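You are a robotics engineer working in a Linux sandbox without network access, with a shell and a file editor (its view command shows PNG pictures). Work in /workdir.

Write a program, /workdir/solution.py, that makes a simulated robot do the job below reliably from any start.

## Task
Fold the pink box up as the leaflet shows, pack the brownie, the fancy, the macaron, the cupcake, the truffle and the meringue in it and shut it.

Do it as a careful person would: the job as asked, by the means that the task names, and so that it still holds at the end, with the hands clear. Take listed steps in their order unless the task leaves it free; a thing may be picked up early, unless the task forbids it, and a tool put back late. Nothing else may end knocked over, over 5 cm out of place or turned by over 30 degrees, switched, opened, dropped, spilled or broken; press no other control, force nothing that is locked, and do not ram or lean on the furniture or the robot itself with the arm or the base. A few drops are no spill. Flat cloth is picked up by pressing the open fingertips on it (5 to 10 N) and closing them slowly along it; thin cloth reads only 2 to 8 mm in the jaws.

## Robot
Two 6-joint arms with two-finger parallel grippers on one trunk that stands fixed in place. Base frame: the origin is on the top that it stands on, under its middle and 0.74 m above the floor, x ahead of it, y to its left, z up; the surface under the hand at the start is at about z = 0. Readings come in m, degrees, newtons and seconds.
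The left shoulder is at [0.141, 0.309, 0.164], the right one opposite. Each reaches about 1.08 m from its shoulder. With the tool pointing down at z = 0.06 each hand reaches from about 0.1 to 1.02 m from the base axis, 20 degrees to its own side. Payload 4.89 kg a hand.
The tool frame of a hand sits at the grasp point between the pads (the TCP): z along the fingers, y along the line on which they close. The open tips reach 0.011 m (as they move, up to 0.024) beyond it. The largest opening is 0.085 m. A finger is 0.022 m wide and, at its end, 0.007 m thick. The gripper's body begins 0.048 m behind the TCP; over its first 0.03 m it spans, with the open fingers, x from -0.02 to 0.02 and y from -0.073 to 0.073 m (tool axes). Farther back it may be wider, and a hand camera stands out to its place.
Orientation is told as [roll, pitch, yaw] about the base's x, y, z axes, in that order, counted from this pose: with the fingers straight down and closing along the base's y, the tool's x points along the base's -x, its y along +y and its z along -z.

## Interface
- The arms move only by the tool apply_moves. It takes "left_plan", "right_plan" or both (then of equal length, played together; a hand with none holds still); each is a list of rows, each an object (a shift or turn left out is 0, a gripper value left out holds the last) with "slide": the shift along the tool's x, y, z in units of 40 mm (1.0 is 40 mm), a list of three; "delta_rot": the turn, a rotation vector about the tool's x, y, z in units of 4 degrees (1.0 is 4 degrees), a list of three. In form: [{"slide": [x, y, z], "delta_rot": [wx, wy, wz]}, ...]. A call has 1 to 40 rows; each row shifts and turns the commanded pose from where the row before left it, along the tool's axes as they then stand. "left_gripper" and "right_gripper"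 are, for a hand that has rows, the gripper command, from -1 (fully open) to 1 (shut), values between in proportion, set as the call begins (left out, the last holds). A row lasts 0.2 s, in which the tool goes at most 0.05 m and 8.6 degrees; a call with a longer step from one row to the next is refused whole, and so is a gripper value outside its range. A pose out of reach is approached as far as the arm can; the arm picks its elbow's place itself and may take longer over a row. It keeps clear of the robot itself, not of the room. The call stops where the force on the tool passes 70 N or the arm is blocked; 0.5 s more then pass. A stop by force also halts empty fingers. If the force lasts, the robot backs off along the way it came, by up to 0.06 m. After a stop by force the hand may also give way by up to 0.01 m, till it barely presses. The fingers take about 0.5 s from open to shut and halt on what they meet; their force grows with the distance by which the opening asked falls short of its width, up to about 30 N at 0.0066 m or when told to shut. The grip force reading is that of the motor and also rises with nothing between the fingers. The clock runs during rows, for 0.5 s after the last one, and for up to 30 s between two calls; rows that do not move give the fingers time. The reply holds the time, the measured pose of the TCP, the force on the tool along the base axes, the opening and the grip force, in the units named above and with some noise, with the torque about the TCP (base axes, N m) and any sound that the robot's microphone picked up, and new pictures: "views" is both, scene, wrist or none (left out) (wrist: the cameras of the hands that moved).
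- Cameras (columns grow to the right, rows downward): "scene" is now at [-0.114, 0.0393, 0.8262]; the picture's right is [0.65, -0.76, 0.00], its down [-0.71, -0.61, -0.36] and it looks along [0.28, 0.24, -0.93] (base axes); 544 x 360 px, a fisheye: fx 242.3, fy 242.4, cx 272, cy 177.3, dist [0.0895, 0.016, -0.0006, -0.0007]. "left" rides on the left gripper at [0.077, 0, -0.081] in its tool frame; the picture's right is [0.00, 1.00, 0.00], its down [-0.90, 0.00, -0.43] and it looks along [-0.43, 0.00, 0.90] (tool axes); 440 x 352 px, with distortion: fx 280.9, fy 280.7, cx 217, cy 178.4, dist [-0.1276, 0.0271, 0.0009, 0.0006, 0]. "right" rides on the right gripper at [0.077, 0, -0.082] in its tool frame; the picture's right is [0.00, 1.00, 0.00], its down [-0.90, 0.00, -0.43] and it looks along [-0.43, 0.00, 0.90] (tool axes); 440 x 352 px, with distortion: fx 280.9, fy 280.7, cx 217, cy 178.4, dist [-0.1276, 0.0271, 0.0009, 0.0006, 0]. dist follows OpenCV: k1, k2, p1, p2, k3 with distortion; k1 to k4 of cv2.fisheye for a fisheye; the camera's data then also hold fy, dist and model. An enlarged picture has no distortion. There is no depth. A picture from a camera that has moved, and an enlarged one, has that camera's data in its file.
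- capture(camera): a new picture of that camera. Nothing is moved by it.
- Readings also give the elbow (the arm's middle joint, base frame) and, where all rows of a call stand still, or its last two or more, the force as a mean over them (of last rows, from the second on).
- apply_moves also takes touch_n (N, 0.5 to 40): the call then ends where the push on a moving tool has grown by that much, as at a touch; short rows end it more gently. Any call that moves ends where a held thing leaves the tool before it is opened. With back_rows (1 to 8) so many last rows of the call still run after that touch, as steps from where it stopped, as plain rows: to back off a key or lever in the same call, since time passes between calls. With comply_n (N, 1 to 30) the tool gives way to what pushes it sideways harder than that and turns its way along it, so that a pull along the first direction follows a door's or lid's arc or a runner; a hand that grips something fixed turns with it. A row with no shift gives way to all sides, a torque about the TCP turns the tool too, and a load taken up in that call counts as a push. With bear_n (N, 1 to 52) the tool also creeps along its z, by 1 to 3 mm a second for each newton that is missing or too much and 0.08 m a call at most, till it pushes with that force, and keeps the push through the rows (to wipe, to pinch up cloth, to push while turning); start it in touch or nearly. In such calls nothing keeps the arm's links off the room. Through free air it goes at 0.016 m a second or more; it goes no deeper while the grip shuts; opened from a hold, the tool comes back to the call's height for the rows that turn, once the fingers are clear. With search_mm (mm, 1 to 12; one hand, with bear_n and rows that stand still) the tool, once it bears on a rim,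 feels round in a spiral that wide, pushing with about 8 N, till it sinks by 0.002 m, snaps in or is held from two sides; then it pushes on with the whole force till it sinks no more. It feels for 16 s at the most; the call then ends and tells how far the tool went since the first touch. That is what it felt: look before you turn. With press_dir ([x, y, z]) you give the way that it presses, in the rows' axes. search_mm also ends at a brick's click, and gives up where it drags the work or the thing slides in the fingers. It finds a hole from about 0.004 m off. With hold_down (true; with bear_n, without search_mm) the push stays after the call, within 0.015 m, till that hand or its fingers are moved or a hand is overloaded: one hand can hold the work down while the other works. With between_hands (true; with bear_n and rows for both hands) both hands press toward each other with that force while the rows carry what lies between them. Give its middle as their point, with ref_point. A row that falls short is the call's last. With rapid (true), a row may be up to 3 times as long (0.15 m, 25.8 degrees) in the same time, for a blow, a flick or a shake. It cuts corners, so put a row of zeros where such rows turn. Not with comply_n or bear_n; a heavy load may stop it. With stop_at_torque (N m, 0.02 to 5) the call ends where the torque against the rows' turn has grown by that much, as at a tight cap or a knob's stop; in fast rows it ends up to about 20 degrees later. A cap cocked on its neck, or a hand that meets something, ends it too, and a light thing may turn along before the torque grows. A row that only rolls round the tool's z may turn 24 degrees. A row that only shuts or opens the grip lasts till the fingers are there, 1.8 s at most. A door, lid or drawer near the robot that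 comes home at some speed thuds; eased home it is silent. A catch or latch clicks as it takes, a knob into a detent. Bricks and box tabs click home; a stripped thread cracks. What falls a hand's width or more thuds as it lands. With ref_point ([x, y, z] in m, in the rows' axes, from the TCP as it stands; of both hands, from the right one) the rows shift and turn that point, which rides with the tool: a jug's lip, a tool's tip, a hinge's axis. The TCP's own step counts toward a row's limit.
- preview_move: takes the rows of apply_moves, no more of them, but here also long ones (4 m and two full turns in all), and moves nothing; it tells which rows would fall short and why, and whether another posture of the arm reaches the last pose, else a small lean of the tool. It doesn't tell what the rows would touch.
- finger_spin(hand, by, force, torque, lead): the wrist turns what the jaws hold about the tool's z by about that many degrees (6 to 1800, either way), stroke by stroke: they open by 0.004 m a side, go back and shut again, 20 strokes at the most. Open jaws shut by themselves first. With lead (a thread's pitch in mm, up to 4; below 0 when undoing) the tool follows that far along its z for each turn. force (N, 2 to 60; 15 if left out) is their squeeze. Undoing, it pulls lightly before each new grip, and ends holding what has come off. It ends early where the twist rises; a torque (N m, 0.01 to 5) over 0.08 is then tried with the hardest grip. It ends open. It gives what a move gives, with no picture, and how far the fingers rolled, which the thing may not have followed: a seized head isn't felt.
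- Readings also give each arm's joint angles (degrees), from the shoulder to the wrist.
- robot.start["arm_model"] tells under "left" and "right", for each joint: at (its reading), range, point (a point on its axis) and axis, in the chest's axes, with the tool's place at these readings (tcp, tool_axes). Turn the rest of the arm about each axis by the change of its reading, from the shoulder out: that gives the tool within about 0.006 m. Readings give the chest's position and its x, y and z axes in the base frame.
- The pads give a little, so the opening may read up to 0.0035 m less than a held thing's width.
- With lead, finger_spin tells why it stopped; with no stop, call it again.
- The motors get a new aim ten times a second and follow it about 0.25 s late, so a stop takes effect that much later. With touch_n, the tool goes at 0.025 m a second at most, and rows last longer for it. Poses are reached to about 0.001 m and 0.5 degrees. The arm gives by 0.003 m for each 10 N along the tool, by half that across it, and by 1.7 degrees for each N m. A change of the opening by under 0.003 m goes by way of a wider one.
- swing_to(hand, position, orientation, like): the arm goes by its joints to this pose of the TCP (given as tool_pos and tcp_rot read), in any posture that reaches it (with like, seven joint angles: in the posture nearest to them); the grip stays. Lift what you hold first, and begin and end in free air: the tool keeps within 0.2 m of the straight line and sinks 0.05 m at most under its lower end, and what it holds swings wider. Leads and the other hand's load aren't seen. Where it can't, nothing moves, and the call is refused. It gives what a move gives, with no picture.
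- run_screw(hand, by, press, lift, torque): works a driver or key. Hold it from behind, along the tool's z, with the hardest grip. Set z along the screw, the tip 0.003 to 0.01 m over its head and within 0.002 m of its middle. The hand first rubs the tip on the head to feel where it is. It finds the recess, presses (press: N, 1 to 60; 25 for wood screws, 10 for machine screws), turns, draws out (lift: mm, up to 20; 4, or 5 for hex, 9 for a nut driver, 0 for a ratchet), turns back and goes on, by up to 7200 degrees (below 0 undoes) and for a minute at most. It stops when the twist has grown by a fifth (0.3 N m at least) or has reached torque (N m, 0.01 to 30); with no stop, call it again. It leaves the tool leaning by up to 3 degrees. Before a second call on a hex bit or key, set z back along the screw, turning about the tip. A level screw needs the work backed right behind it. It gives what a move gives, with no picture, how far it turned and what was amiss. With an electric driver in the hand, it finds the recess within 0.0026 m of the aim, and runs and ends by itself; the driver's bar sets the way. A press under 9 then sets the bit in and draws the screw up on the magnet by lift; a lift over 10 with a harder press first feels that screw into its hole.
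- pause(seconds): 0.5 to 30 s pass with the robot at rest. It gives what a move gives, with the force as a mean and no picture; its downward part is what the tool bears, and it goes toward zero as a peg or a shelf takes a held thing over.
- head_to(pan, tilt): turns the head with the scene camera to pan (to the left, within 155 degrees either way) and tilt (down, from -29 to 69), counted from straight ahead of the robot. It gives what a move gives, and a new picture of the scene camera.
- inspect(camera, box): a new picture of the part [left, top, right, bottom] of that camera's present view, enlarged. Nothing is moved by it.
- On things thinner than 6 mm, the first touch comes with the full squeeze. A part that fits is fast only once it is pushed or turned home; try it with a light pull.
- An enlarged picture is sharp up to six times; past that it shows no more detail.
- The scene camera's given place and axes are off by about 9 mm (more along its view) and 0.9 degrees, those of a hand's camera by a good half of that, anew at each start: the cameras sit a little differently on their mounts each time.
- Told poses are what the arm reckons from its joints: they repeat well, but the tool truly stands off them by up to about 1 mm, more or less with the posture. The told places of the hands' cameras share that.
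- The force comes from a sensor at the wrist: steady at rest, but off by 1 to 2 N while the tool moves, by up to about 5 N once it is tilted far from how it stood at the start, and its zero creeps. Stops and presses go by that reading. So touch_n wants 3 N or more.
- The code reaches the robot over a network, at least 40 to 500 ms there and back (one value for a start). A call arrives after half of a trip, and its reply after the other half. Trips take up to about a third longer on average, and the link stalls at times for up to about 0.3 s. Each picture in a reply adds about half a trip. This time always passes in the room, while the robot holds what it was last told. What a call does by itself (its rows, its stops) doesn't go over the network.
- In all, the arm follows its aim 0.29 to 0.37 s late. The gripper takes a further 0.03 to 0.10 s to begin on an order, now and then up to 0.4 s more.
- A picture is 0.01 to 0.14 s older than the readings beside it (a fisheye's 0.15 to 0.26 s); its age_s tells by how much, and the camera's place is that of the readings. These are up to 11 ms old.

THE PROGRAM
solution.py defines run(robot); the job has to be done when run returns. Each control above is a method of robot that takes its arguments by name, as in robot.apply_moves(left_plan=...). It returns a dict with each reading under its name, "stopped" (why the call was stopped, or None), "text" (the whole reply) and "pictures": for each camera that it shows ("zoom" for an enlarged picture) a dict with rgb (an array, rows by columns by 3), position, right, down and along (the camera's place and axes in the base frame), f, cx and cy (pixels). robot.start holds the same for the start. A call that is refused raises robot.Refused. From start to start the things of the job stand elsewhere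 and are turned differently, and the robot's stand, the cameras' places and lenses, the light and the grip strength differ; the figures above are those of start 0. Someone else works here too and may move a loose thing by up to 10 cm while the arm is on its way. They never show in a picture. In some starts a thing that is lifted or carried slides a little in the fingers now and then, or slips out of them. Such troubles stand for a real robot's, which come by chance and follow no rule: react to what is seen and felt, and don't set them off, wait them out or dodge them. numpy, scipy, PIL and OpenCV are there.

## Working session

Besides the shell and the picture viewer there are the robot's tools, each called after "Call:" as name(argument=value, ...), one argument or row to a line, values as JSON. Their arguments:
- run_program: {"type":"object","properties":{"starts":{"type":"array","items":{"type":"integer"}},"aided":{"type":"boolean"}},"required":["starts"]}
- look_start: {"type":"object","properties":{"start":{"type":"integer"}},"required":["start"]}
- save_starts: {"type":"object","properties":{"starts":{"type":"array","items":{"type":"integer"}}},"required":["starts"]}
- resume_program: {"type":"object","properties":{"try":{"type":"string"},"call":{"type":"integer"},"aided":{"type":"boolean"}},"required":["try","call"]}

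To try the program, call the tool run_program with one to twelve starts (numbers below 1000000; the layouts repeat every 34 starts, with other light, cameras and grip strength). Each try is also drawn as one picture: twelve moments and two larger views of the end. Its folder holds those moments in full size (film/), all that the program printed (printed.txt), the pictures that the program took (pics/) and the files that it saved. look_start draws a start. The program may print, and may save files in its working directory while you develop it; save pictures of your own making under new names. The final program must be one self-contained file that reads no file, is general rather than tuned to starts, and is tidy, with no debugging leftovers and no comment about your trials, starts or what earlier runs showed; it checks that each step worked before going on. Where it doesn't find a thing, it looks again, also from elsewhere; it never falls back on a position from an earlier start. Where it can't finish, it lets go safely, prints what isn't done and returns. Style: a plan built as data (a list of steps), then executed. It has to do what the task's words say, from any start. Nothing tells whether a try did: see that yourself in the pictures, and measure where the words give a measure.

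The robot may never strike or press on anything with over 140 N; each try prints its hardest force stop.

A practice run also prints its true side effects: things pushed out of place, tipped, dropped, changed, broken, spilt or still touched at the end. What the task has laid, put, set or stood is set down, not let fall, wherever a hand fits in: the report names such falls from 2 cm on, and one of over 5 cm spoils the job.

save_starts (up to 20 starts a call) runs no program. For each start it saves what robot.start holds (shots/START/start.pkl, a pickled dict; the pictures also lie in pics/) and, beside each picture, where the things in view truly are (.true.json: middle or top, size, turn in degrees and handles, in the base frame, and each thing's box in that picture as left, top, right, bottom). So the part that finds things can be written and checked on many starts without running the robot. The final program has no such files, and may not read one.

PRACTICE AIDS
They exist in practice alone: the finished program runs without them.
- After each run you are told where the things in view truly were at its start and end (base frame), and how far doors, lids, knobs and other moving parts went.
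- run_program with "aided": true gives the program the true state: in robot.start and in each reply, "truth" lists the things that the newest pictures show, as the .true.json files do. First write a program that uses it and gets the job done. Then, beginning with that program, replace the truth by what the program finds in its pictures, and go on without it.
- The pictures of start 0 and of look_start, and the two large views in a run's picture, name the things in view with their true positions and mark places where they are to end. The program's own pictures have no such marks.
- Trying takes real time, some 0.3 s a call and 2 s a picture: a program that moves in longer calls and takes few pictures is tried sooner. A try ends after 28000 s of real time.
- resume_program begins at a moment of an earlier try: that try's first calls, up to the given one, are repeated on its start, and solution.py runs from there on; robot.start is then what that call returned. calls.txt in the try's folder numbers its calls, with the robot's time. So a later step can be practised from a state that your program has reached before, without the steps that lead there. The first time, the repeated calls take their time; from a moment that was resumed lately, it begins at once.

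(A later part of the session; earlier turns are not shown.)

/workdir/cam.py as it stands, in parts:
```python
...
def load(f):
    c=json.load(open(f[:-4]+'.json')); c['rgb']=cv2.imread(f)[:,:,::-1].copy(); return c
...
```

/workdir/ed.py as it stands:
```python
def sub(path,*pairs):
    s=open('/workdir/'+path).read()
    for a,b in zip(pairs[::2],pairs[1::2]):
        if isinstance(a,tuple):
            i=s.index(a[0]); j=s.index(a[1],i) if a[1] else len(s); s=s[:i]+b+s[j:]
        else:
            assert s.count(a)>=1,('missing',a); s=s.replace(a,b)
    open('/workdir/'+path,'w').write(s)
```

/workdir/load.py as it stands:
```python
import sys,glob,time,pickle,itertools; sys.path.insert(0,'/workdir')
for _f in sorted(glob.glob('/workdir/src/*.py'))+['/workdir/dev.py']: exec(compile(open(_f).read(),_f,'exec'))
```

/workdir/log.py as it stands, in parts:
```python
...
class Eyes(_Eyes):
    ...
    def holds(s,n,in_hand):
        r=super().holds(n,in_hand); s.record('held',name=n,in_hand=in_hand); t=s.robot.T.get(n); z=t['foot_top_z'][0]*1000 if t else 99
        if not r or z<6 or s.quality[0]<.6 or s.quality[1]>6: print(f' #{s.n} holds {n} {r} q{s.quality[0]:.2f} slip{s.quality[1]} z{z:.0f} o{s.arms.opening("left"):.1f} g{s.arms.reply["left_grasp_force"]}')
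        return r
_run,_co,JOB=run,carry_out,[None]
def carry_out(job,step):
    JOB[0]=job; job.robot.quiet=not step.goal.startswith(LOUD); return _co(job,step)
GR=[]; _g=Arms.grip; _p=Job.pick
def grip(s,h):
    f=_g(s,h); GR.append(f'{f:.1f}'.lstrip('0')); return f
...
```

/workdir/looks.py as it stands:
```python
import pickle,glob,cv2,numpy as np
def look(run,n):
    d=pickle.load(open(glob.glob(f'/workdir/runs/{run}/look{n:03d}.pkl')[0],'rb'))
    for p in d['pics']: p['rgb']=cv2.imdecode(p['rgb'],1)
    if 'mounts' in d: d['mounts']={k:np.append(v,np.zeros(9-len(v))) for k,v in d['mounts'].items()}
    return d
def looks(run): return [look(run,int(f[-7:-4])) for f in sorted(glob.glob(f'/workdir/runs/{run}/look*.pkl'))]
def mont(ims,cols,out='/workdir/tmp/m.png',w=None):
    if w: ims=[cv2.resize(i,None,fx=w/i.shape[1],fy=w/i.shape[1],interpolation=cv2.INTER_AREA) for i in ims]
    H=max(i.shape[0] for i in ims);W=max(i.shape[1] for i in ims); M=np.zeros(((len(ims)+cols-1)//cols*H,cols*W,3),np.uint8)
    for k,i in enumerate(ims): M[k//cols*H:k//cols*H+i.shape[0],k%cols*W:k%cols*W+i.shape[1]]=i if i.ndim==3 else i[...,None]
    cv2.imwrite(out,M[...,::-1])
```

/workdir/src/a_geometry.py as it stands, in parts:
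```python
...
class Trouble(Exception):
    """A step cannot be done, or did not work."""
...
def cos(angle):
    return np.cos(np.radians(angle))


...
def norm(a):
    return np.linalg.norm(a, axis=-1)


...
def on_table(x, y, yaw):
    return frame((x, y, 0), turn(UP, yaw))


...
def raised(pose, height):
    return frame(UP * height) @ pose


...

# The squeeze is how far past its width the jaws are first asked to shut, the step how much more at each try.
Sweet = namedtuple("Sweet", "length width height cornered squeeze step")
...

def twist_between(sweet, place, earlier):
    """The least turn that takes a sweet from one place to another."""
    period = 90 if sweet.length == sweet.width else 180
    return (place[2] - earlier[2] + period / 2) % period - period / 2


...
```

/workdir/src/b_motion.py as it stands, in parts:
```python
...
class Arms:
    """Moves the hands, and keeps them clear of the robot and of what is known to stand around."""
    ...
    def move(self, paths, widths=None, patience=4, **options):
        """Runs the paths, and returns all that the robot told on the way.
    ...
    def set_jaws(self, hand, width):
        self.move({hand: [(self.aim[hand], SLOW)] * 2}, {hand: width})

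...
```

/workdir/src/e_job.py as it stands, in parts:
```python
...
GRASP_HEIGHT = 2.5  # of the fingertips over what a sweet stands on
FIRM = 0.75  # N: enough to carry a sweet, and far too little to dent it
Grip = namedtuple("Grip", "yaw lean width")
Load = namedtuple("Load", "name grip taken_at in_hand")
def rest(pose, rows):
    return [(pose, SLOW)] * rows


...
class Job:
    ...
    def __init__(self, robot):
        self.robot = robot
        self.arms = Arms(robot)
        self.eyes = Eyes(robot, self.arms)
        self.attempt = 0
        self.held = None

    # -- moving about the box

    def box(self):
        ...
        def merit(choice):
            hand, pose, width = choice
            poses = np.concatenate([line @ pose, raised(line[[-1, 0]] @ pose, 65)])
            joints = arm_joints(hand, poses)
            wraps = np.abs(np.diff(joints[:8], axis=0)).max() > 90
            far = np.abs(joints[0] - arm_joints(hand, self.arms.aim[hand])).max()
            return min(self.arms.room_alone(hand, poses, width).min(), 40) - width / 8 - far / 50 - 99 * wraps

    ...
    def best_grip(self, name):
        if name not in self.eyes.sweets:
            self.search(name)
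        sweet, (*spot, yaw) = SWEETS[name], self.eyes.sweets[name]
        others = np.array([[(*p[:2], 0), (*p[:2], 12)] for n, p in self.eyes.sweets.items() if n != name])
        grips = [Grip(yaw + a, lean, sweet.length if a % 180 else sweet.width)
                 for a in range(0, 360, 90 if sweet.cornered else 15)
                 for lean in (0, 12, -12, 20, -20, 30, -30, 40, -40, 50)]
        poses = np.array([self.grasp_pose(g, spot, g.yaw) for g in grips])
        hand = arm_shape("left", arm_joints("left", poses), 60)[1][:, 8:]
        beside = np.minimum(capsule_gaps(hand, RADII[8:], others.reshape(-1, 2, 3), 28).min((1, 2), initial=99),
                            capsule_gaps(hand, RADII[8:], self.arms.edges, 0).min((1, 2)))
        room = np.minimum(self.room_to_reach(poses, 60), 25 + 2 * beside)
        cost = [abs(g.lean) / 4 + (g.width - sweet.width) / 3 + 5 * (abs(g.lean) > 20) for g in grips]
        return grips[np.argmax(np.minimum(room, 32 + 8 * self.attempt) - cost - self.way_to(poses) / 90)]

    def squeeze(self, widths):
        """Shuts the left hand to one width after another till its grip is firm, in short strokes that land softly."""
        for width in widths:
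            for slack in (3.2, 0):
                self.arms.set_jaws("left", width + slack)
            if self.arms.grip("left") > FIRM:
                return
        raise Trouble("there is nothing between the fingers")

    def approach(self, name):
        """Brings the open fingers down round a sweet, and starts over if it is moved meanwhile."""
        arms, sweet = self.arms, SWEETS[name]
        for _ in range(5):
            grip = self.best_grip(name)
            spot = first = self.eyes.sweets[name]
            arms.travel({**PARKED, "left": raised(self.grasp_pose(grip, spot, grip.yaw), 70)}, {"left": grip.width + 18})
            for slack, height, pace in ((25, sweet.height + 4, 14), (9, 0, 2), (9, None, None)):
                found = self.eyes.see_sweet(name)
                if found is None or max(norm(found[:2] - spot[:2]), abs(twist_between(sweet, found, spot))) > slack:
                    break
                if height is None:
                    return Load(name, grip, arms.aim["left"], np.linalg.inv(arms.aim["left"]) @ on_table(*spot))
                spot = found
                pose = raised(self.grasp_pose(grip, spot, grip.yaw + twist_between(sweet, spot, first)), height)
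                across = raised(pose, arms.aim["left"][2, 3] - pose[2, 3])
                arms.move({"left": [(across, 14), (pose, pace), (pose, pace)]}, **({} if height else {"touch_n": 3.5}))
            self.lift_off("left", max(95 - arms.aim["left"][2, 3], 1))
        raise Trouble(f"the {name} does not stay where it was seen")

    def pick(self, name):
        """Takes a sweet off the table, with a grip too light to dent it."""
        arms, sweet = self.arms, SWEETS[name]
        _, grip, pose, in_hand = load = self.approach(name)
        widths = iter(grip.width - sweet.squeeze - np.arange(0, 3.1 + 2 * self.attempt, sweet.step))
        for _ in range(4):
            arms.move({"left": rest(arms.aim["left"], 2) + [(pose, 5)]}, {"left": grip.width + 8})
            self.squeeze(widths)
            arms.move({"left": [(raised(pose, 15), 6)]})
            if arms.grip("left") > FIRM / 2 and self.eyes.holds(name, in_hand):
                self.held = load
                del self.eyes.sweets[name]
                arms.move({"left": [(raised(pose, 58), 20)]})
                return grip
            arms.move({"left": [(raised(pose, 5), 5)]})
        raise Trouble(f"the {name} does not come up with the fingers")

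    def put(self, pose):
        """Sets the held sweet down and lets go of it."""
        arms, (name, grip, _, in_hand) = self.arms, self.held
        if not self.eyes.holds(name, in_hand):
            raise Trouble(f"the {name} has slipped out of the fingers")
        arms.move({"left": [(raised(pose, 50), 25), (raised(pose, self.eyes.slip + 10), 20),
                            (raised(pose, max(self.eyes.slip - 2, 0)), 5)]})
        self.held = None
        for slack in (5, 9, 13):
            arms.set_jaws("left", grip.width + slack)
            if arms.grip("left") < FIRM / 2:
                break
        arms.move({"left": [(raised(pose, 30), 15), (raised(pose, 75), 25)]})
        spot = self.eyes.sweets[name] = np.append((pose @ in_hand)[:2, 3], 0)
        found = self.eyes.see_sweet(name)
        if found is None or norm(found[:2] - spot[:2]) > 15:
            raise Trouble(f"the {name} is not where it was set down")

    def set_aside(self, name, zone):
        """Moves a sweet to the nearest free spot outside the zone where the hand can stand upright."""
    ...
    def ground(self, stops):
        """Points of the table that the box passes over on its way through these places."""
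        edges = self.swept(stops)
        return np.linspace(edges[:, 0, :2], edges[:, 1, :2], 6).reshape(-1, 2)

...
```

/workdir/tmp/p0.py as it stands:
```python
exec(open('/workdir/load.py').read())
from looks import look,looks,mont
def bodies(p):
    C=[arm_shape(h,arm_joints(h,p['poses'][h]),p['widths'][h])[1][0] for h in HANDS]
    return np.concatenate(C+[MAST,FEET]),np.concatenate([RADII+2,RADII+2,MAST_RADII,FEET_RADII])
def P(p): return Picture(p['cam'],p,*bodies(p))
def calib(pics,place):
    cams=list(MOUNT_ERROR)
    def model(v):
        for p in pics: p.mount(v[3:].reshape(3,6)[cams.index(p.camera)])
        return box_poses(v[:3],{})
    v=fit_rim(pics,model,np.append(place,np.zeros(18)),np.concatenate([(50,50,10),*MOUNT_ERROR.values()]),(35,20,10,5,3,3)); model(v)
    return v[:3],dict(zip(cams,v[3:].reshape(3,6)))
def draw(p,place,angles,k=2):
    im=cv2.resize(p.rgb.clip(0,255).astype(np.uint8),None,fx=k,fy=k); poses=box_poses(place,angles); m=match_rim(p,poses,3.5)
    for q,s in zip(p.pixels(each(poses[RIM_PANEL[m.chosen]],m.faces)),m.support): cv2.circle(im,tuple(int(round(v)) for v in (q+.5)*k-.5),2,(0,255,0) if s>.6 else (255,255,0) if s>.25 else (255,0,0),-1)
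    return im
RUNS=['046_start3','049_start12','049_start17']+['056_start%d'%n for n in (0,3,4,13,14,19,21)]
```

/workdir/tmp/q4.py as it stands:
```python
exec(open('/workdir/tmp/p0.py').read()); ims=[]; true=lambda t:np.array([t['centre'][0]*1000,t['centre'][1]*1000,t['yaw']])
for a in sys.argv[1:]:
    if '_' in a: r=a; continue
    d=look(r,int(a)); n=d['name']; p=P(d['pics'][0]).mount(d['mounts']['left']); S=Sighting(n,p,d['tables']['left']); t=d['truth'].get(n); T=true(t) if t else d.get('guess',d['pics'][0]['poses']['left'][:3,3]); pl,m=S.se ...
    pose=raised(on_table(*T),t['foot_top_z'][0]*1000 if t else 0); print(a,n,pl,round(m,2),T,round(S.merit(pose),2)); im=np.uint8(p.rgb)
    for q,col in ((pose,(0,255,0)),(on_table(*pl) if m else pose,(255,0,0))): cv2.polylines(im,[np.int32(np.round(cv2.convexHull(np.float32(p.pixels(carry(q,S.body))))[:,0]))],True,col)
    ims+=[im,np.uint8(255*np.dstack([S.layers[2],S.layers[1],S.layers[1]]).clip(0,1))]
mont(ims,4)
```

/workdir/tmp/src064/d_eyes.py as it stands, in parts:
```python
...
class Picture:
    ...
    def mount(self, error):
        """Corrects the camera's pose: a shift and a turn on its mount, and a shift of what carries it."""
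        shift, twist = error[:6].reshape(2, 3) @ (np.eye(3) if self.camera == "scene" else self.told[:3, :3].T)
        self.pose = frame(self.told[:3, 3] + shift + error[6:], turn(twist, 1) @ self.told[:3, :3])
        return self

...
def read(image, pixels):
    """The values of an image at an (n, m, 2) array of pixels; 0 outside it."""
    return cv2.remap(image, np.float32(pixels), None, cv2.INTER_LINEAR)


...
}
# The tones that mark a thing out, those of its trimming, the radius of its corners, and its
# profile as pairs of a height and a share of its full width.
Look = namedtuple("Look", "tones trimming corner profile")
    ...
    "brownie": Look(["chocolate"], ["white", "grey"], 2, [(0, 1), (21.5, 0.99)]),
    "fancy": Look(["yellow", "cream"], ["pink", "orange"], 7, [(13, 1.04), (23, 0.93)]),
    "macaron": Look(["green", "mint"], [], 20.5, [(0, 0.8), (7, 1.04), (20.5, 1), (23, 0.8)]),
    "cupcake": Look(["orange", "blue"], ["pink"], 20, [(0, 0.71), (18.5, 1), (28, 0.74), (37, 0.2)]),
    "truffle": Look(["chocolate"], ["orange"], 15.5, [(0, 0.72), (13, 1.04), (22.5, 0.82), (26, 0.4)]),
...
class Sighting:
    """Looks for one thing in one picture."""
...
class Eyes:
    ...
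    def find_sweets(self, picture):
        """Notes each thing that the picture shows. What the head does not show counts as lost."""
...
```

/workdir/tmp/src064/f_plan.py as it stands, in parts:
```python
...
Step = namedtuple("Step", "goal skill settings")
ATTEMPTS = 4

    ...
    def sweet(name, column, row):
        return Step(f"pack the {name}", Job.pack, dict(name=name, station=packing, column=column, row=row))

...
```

View /workdir/tmp/m.png

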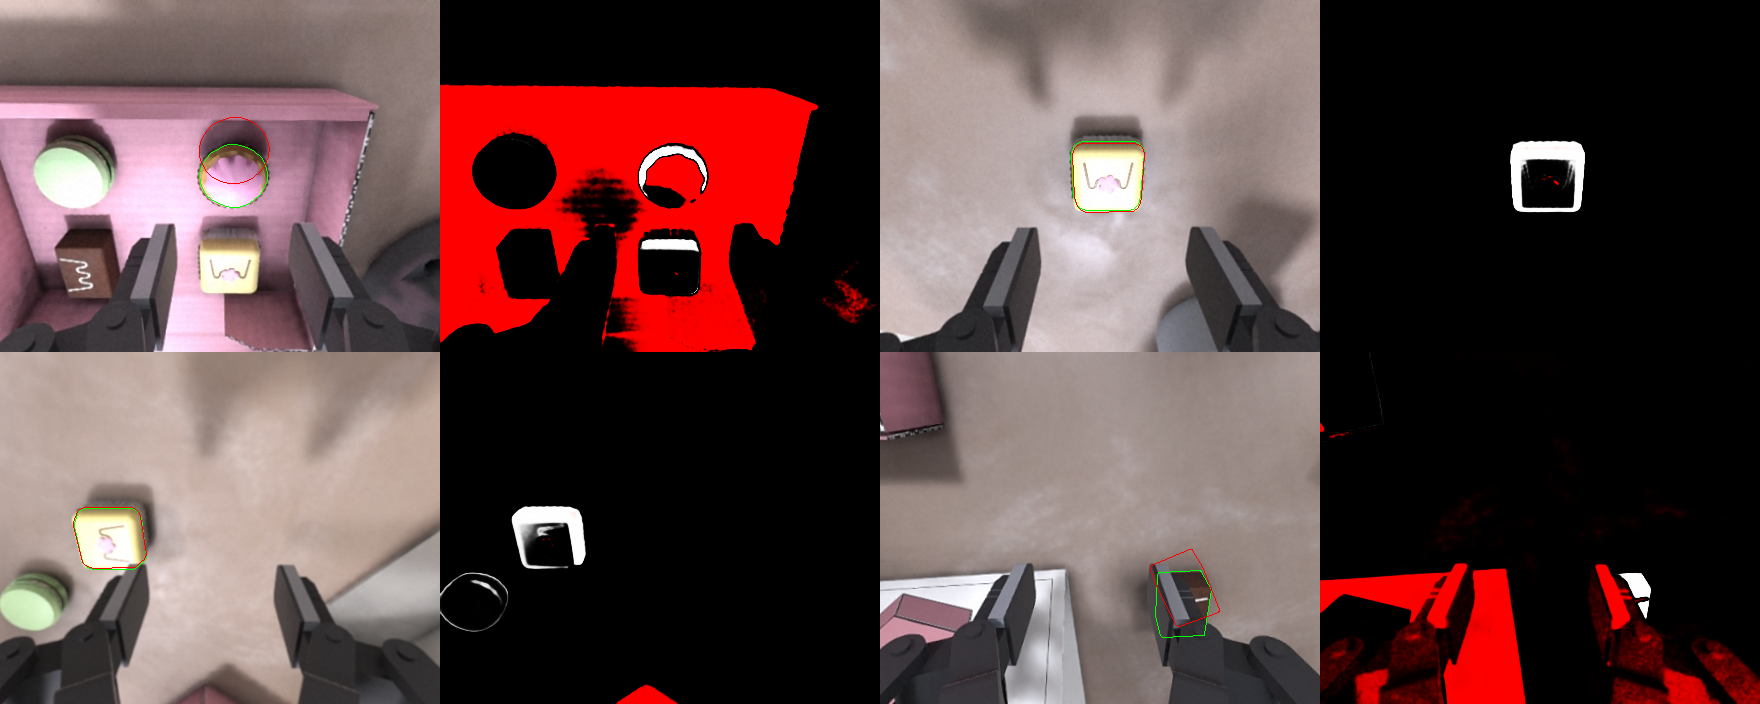

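```bash
cd /workdir && export OMP_NUM_THREADS=1; cp -r src tmp/src071; python3 - <<'EOF'
from ed import sub
sub('src/d_eyes.py','["yellow", "cream"], ["pink", "orange"]','["yellow", "cream"], ["pink", "orange", "white"]',
'["green", "mint"], []','["green", "mint"], ["white"]','["orange", "blue"], ["pink"]','["orange", "blue"], ["pink", "white"]',
"those of its trimming, the radius of its corners, and its\n# profile","those of its trimming and of glare, the radius of its corners,\n# and its profile")
sub('src/a_geometry.py',('# The squeeze is','\n\n\ndef twist_between'),'''# The squeeze is how far past its width the jaws are first asked to shut, and the step how much
# more at each try, till the grip is firm (in N). No sweet is squeezed by more than GIVE.
Sweet = namedtuple("Sweet", "length width height cornered squeeze step firm")
SWEETS = {
    "brownie": Sweet(46, 34, 22, True, 2.7, 1.2, 0.65),
    "fancy": Sweet(40, 40, 24, True, 1.2, 0.45, 0.7),
    "macaron": Sweet(41, 41, 23, False, 0.5, 0.4, 0.75),
    "cupcake": Sweet(40, 40, 37, False, 3.6, 0.7, 0.45),
    "truffle": Sweet(31, 31, 27, False, 1.6, 0.45, 0.7),
    "meringue": Sweet(40, 40, 31, False, 0.4, 0.3, 0.75),
}
GIVE = 3.65''')
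sub('src/e_job.py','FIRM = 0.75  # N: enough to carry a sweet, and far too little to dent it\n','',
'        self.held = None\n\n    # -- moving','        self.held = None\n        self.gave_way = {name: [] for name in SWEETS}  # the yaws of grips that did not get firm\n\n    # -- moving',
'''        cost = [abs(g.lean) / 4 + (g.width - sweet.width) / 3 + 5 * (abs(g.lean) > 20) for g in grips]
''','''        cost = [abs(g.lean) / 4 + (g.width - sweet.width) / 3 + 5 * (abs(g.lean) > 20)
                + 30 * sum(abs(cos(g.yaw - soft)) for soft in self.gave_way[name]) for g in grips]
''',
('    def squeeze(','    def approach'),'''    def squeeze(self, widths, firm):
        """Shuts the left hand to one width after another, in short strokes that land softly, till it grips."""
        for width in widths:
            for slack in (3.2, 0):
                self.arms.set_jaws("left", width + slack)
            if self.arms.grip("left") > firm:
                return True
        return False

''',
('        widths = iter(','    def put('),'''        give = GIVE + 0.8 * max(len(self.gave_way[name]) - 1, 0)
        widths = iter(grip.width - np.arange(sweet.squeeze, give, sweet.step))
        arms.set_jaws("left", grip.width + 8)
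        while self.squeeze(widths, sweet.firm):
            arms.move({"left": [(raised(pose, 15), 6)]})
            if arms.grip("left") > sweet.firm / 2 and self.eyes.holds(name, in_hand):
                self.held = load
                del self.eyes.sweets[name]
                arms.move({"left": [(raised(pose, 58), 20)]})
                return grip
            arms.move({"left": [(raised(pose, 5), 5)]})
            arms.move({"left": rest(raised(pose, 5), 2) + [(pose, 5)]}, {"left": grip.width + 8})
        self.gave_way[name].append(grip.yaw)
        arms.set_jaws("left", grip.width + 8)
        raise Trouble(f"the grip on the {name} does not get firm")

''',
'arms.grip("left") < FIRM / 2','arms.grip("left") < 0.35',
'norm(found[:2] - spot[:2]) > 15','norm(found[:2] - spot[:2]) > 22')
sub('src/a_geometry.py',"No sweet is squeezed by more than GIVE.","A sweet that gives by more than GIVE\n# would break, and is taken by its other sides.")
sub('src/f_plan.py','ATTEMPTS = 4','ATTEMPTS = 5')
EOF
./mk.sh dev.py log.py; cat tmp/q1.py | head -20; (python3 tmp/q5.py 071_start{68,69,70,71,72,73} 064_start{41,42,43,44} > tmp/o1.txt &  python3 tmp/q5.py 071_start{74,75,76,77,78,79} 064_start{45,46,49,50} > tmp/o2.txt; wait; cat tmp/o1.txt tmp/o2.txt)
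```

```text
built
"""replay of see_box on logged runs"""
exec(open('/workdir/tmp/p0.py').read()); import types; ab=lambda k:''.join(w[0] for w in k.split())
for r in sys.argv[1:]:
    E=Eyes(None,types.SimpleNamespace()); out=[]; errs=[]; t=time.time(); Q=[]
    for i,d in enumerate(looks(r)):
        if d['tag']!='box': continue
        E.box_views=lambda:[P(p).mount(d['mounts'][p['cam']]) for p in d['pics']]; E.fixed=d['fixed']; E.worked=d['worked']; E.place,E.angles=d['guess']; names=d['name']
        try: E.see_box(*names)
        except Trouble: out.append(f'{i+1}!')
        e=E.place-d['place']; errs.append(e); Q.append(E.quality[0])
        bad=[n for n in names if abs(E.angles[n]-d['angles'].get(n,0))>3]
        if bad: out.append(f"{i+1}:"+','.join(f"{ab(n)}{E.angles[n]:.0f}/{d['angles'].get(n,0):.0f}" for n in bad))
    print(r,'mean',np.median(errs,0),'sd',np.std(errs,0),f'q{np.median(Q):.2f} min{min(Q):.2f} {(time.time()-t)/len(errs):.1f}s',' '.join(out),flush=True)
071_start68 28 q1.04 0.12s
071_start69 25 q1.04 0.12s 68:brownie[-13.9  -0.3  18.7]q0.43
071_start70 24 q0.97 0.12s 77:fancy[-2.5 -0.6  7.8]q0.80 81:fancy[-3.4  1.4 -1.2]q1.01
071_start71 31 q1.04 0.11s
071_start72 32 q1.01 0.11s
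071_start73 24 q1.06 0.12s
064_start41 24 q1.02 0.13s
064_start42 24 q1.02 0.14s
064_start43 24 q1.07 0.15s
064_start44 24 q1.04 0.13s
071_start74 24 q1.08 0.12s
071_start75 24 q1.07 0.13s
071_start76 24 q1.02 0.11s
071_start77 24 q1.05 0.13s
071_start78 25 q1.06 0.11s
071_start79 24 q1.01 0.12s
064_start45 26 q1.04 0.12s
064_start46 24 q1.07 0.14s
064_start49 24 q1.06 0.14s 103:meringue[0.3 0.9 0. ]q0.63
064_start50 24 q1.09 0.14s
```

```bash
cd /workdir && export OMP_NUM_THREADS=1; grep fancy runs/071_start70/printed.txt; cat > tmp/q11.py <<'EOF'
"""replay of find_sweets"""
exec(open('/workdir/tmp/p0.py').read()); import types
for r in sorted(glob.glob(f'/workdir/runs/{sys.argv[1]}_*')):
    r=r.split('/')[-1]; out=[]
    for f in sorted(glob.glob(f'/workdir/runs/{r}/look*.pkl')):
        if pickle.load(open(f,'rb'))['tag']!='survey': continue
        d=look(r,int(f[-7:-4])); A=Arms.__new__(Arms); A.leaflet,A.wall=d['furn']; E=Eyes(None,A); E.tables=d['tables']
        p=P(d['pics'][-2]).mount(d['mounts']['scene']); E.find_sweets(p); o=[]
        for n in SWEETS:
            t=d['truth'].get(n)
            if n not in E.sweets: o.append(n[:2]+('-' if t else '?')); continue
            e=norm(E.sweets[n][:2]-np.multiply(t['centre'][:2],1000)) if t else -1; m=Sighting(n,p,E.tables['scene']).merit(on_table(*E.sweets[n]))
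            if m<.65 or e>(45 if not d['mounts']['scene'].any() else 8): o.append(f'{n[:2]}{e:.0f}q{m:.2f}')
        out.append(','.join(o) or 'ok')
    print(r[-2:],*out,end='; ',flush=True)
EOF
(python3 tmp/q11.py 071 > tmp/o1.txt & python3 tmp/q11.py 064 > tmp/o2.txt; wait; cat tmp/o1.txt tmp/o2.txt); python3 tmp/q4.py 071_start70 77 81
```

```text
 #77 fancy z25 [-2.5 -0.6  7.8] q0.80
 #81 fancy z102 [-3.3  1.4 -1.2] q1.01
68 ok ok; 69 ok ok; 70 ok ok; 71 ok ok ok; 72 me- me- br-,fa-,ma1q0.56,cu-,me-; 73 ok ok; 74 ok ok; 75 ok ok; 76 ok ok; 77 ok ok; 78 ok ok; 79 me- me-; 41 ok ok; 42 ok ok; 43 ok ok; 44 ok ok; 45 me- me- br-,fa-,ma-,cu-,tr-,me-; 46 ok ok; 49 ok ok; 50 ok ok; 51 ok ok; 52 me- me-; 56 ok ok; 57 ok ok; 77 fancy [198.2 124.1  37.4] 0.82 [ 199.  126. -144.] 0.67
81 fancy [  94.7 -233.6   -2.1] 1.01 [  98. -235.  179.] 0.79
```

View /workdir/tmp/m.png

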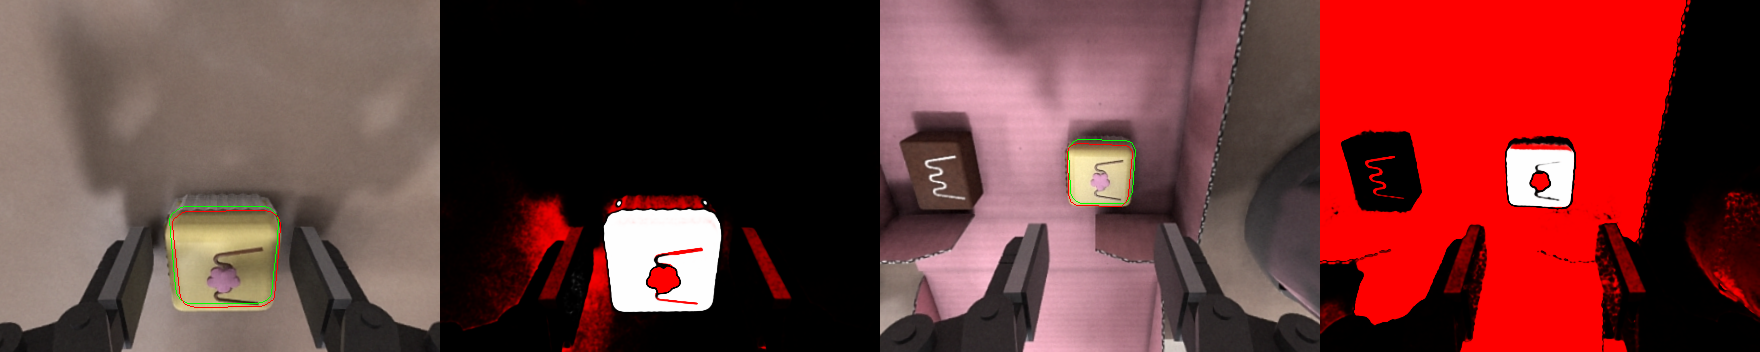

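```bash
cd /workdir; grep -l "slipped" runs/*/printed.txt | while read f; do echo $f $(grep -o "the [a-z]* has slipped" $f | cut -d' ' -f2); done; python3 - <<'EOF'
import pickle,glob,numpy as np
for r in sorted(glob.glob('runs/0[5-7]*_*')):
    last=None
    for f in sorted(glob.glob(r+'/look*.pkl')):
        d=pickle.load(open(f,'rb'))
        if d['tag']=='sweet' and d['name'] in d['truth']: last=d['truth'][d['name']]['centre']
        if d['tag']=='held' and d['name'] in d['truth'] and 'in_hand' in d:
            t=d['truth'][d['name']]; z=(d['pics'][-1]['poses']['left']@d['in_hand'])[2,3]-t['foot_top_z'][0]*1000
            if z>3.5: print(r[5:],f[-7:-4],d['name'],round(z),last,t['centre'],t['tilt'])
EOF
```

```text
runs/058_start6/printed.txt meringue
runs/066_start13/printed.txt cupcake
runs/066_start41/printed.txt brownie
runs/066_start52/printed.txt brownie cupcake
runs/070_start13/printed.txt fancy
runs/070_start46/printed.txt cupcake
runs/070_start52/printed.txt brownie brownie
runs/071_start71/printed.txt brownie
056_start0 046 brownie 13 [0.132, 0.234, 0.011] [0.097, 0.263, 0.017] 90
056_start0 047 brownie 13 [0.132, 0.234, 0.011] [0.097, 0.263, 0.017] 90
056_start0 048 brownie 12 [0.132, 0.234, 0.011] [0.097, 0.263, 0.017] 90
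056_start0 049 brownie 12 [0.132, 0.234, 0.011] [0.096, 0.263, 0.017] 90
056_start0 050 brownie 12 [0.132, 0.234, 0.011] [0.096, 0.263, 0.017] 90
056_start0 054 brownie 12 [0.096, 0.264, 0.017] [0.096, 0.264, 0.017] 90
056_start0 055 brownie 13 [0.096, 0.264, 0.017] [0.096, 0.264, 0.017] 90
056_start0 056 brownie 13 [0.096, 0.264, 0.017] [0.096, 0.264, 0.017] 90
056_start0 057 brownie 12 [0.096, 0.264, 0.017] [0.096, 0.264, 0.017] 90
056_start0 058 brownie 13 [0.096, 0.264, 0.017] [0.096, 0.264, 0.017] 90
056_start0 062 brownie 13 [0.096, 0.264, 0.017] [0.096, 0.264, 0.017] 90
056_start0 063 brownie 13 [0.096, 0.264, 0.017] [0.096, 0.264, 0.017] 90
056_start0 064 brownie 13 [0.096, 0.264, 0.017] [0.096, 0.264, 0.017] 90
056_start0 065 brownie 13 [0.096, 0.264, 0.017] [0.096, 0.264, 0.017] 90
056_start0 066 brownie 13 [0.096, 0.264, 0.017] [0.096, 0.264, 0.017] 90
056_start0 070 brownie 13 [0.096, 0.264, 0.017] [0.096, 0.264, 0.017] 90
056_start0 071 brownie 13 [0.096, 0.264, 0.017] [0.096, 0.264, 0.017] 90
056_start0 072 brownie 13 [0.096, 0.264, 0.017] [0.096, 0.264, 0.017] 90
056_start0 073 brownie 13 [0.096, 0.264, 0.017] [0.096, 0.264, 0.017] 90
056_start0 074 brownie 13 [0.096, 0.264, 0.017] [0.096, 0.264, 0.017] 90
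056_start21 057 fancy 12 [0.04, 0.242, 0.012] [0.101, 0.278, 0.012] 0
056_start21 058 fancy 11 [0.04, 0.242, 0.012] [0.101, 0.278, 0.012] 0
056_start21 059 fancy 12 [0.04, 0.242, 0.012] [0.101, 0.278, 0.012] 0
056_start21 060 fancy 12 [0.04, 0.242, 0.012] [0.101, 0.278, 0.012] 0
056_start21 061 fancy 11 [0.04, 0.242, 0.012] [0.101, 0.278, 0.012] 0
056_start21 089 meringue 12 [0.416, 0.349, 0.016] [0.416, 0.349, 0.016] 0
056_start21 090 meringue 12 [0.416, 0.349, 0.016] [0.417, 0.349, 0.016] 0
056_start4 003 fancy 12 [0.064, 0.079, 0.012] [0.064, 0.079, 0.012] 0
056_start4 004 fancy 12 [0.064, 0.079, 0.012] [0.064, 0.079, 0.012] 0
057_start19 106 meringue 17 [0.413, 0.346, 0.016] [0.413, 0.346, 0.016] 0
057_start19 107 meringue 17 [0.413, 0.346, 0.016] [0.413, 0.346, 0.016] 0
058_start0 110 meringue 16 [0.117, 0.109, 0.016] [0.118, 0.109, 0.016] 0
058_start0 111 meringue 16 [0.117, 0.109, 0.016] [0.118, 0.109, 0.016] 0
058_start1 078 fancy 15 [0.224, 0.186, 0.012] [0.223, 0.186, 0.012] 0
058_start1 107 meringue 15 [0.217, 0.278, 0.016] [0.216, 0.277, 0.016] 0
058_start13 089 macaron 14 [0.222, 0.18, 0.012] [0.222, 0.181, 0.012] 0
058_start13 104 truffle 15 [0.434, 0.228, 0.013] [0.434, 0.228, 0.013] 0
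058_start4 006 fancy 15 [0.064, 0.079, 0.012] [0.064, 0.079, 0.012] 0
058_start4 083 fancy 14 [0.121, 0.141, 0.012] [0.121, 0.14, 0.012] 0
058_start4 084 fancy 14 [0.121, 0.141, 0.012] [0.12, 0.14, 0.012] 0
058_start4 106 truffle 15 [0.475, 0.405, 0.013] [0.475, 0.404, 0.013] 0
058_start6 080 fancy 4 [0.114, 0.216, 0.012] [0.099, -0.238, 0.085] 0
058_start6 108 meringue 77 [0.515, 0.25, 0.016] [0.506, 0.215, 0.016] 0
058_start6 109 meringue 77 [0.515, 0.25, 0.016] [0.506, 0.215, 0.016] 0
071_start71 073 brownie 78 [0.348, 0.095, 0.011] [0.348, 0.096, 0.011] 0
071_start71 074 brownie 78 [0.348, 0.095, 0.011] [0.348, 0.096, 0.011] 0
```

```bash
cd /workdir && python3 - <<'EOF'
from ed import sub
sub('src/a_geometry.py','2.7, 1.2, 0.65','2.8, 1.2, 0.45')
sub('log.py',"    JOB[0]=job; job","    if step.goal.startswith('measure'): GR.append('S'); job.arms.grip('left')\n    JOB[0]=job; job")
EOF
cat > e19.py <<'EOF'

# stress: brownie, cupcake and meringue are each moved twice more before they are packed
_bp=build_plan
def aside(job,name): job.set_aside(name,job.ground([job.eyes.place]*2))
def build_plan():
    P=_bp(); extra=[Step('move '+n,aside,dict(name=n)) for n in ('brownie','cupcake','meringue') for _ in range(2)]
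    return P[:13]+extra+P[13:]
EOF
./mk.sh dev.py log.py e19.py
```

```text
built
```

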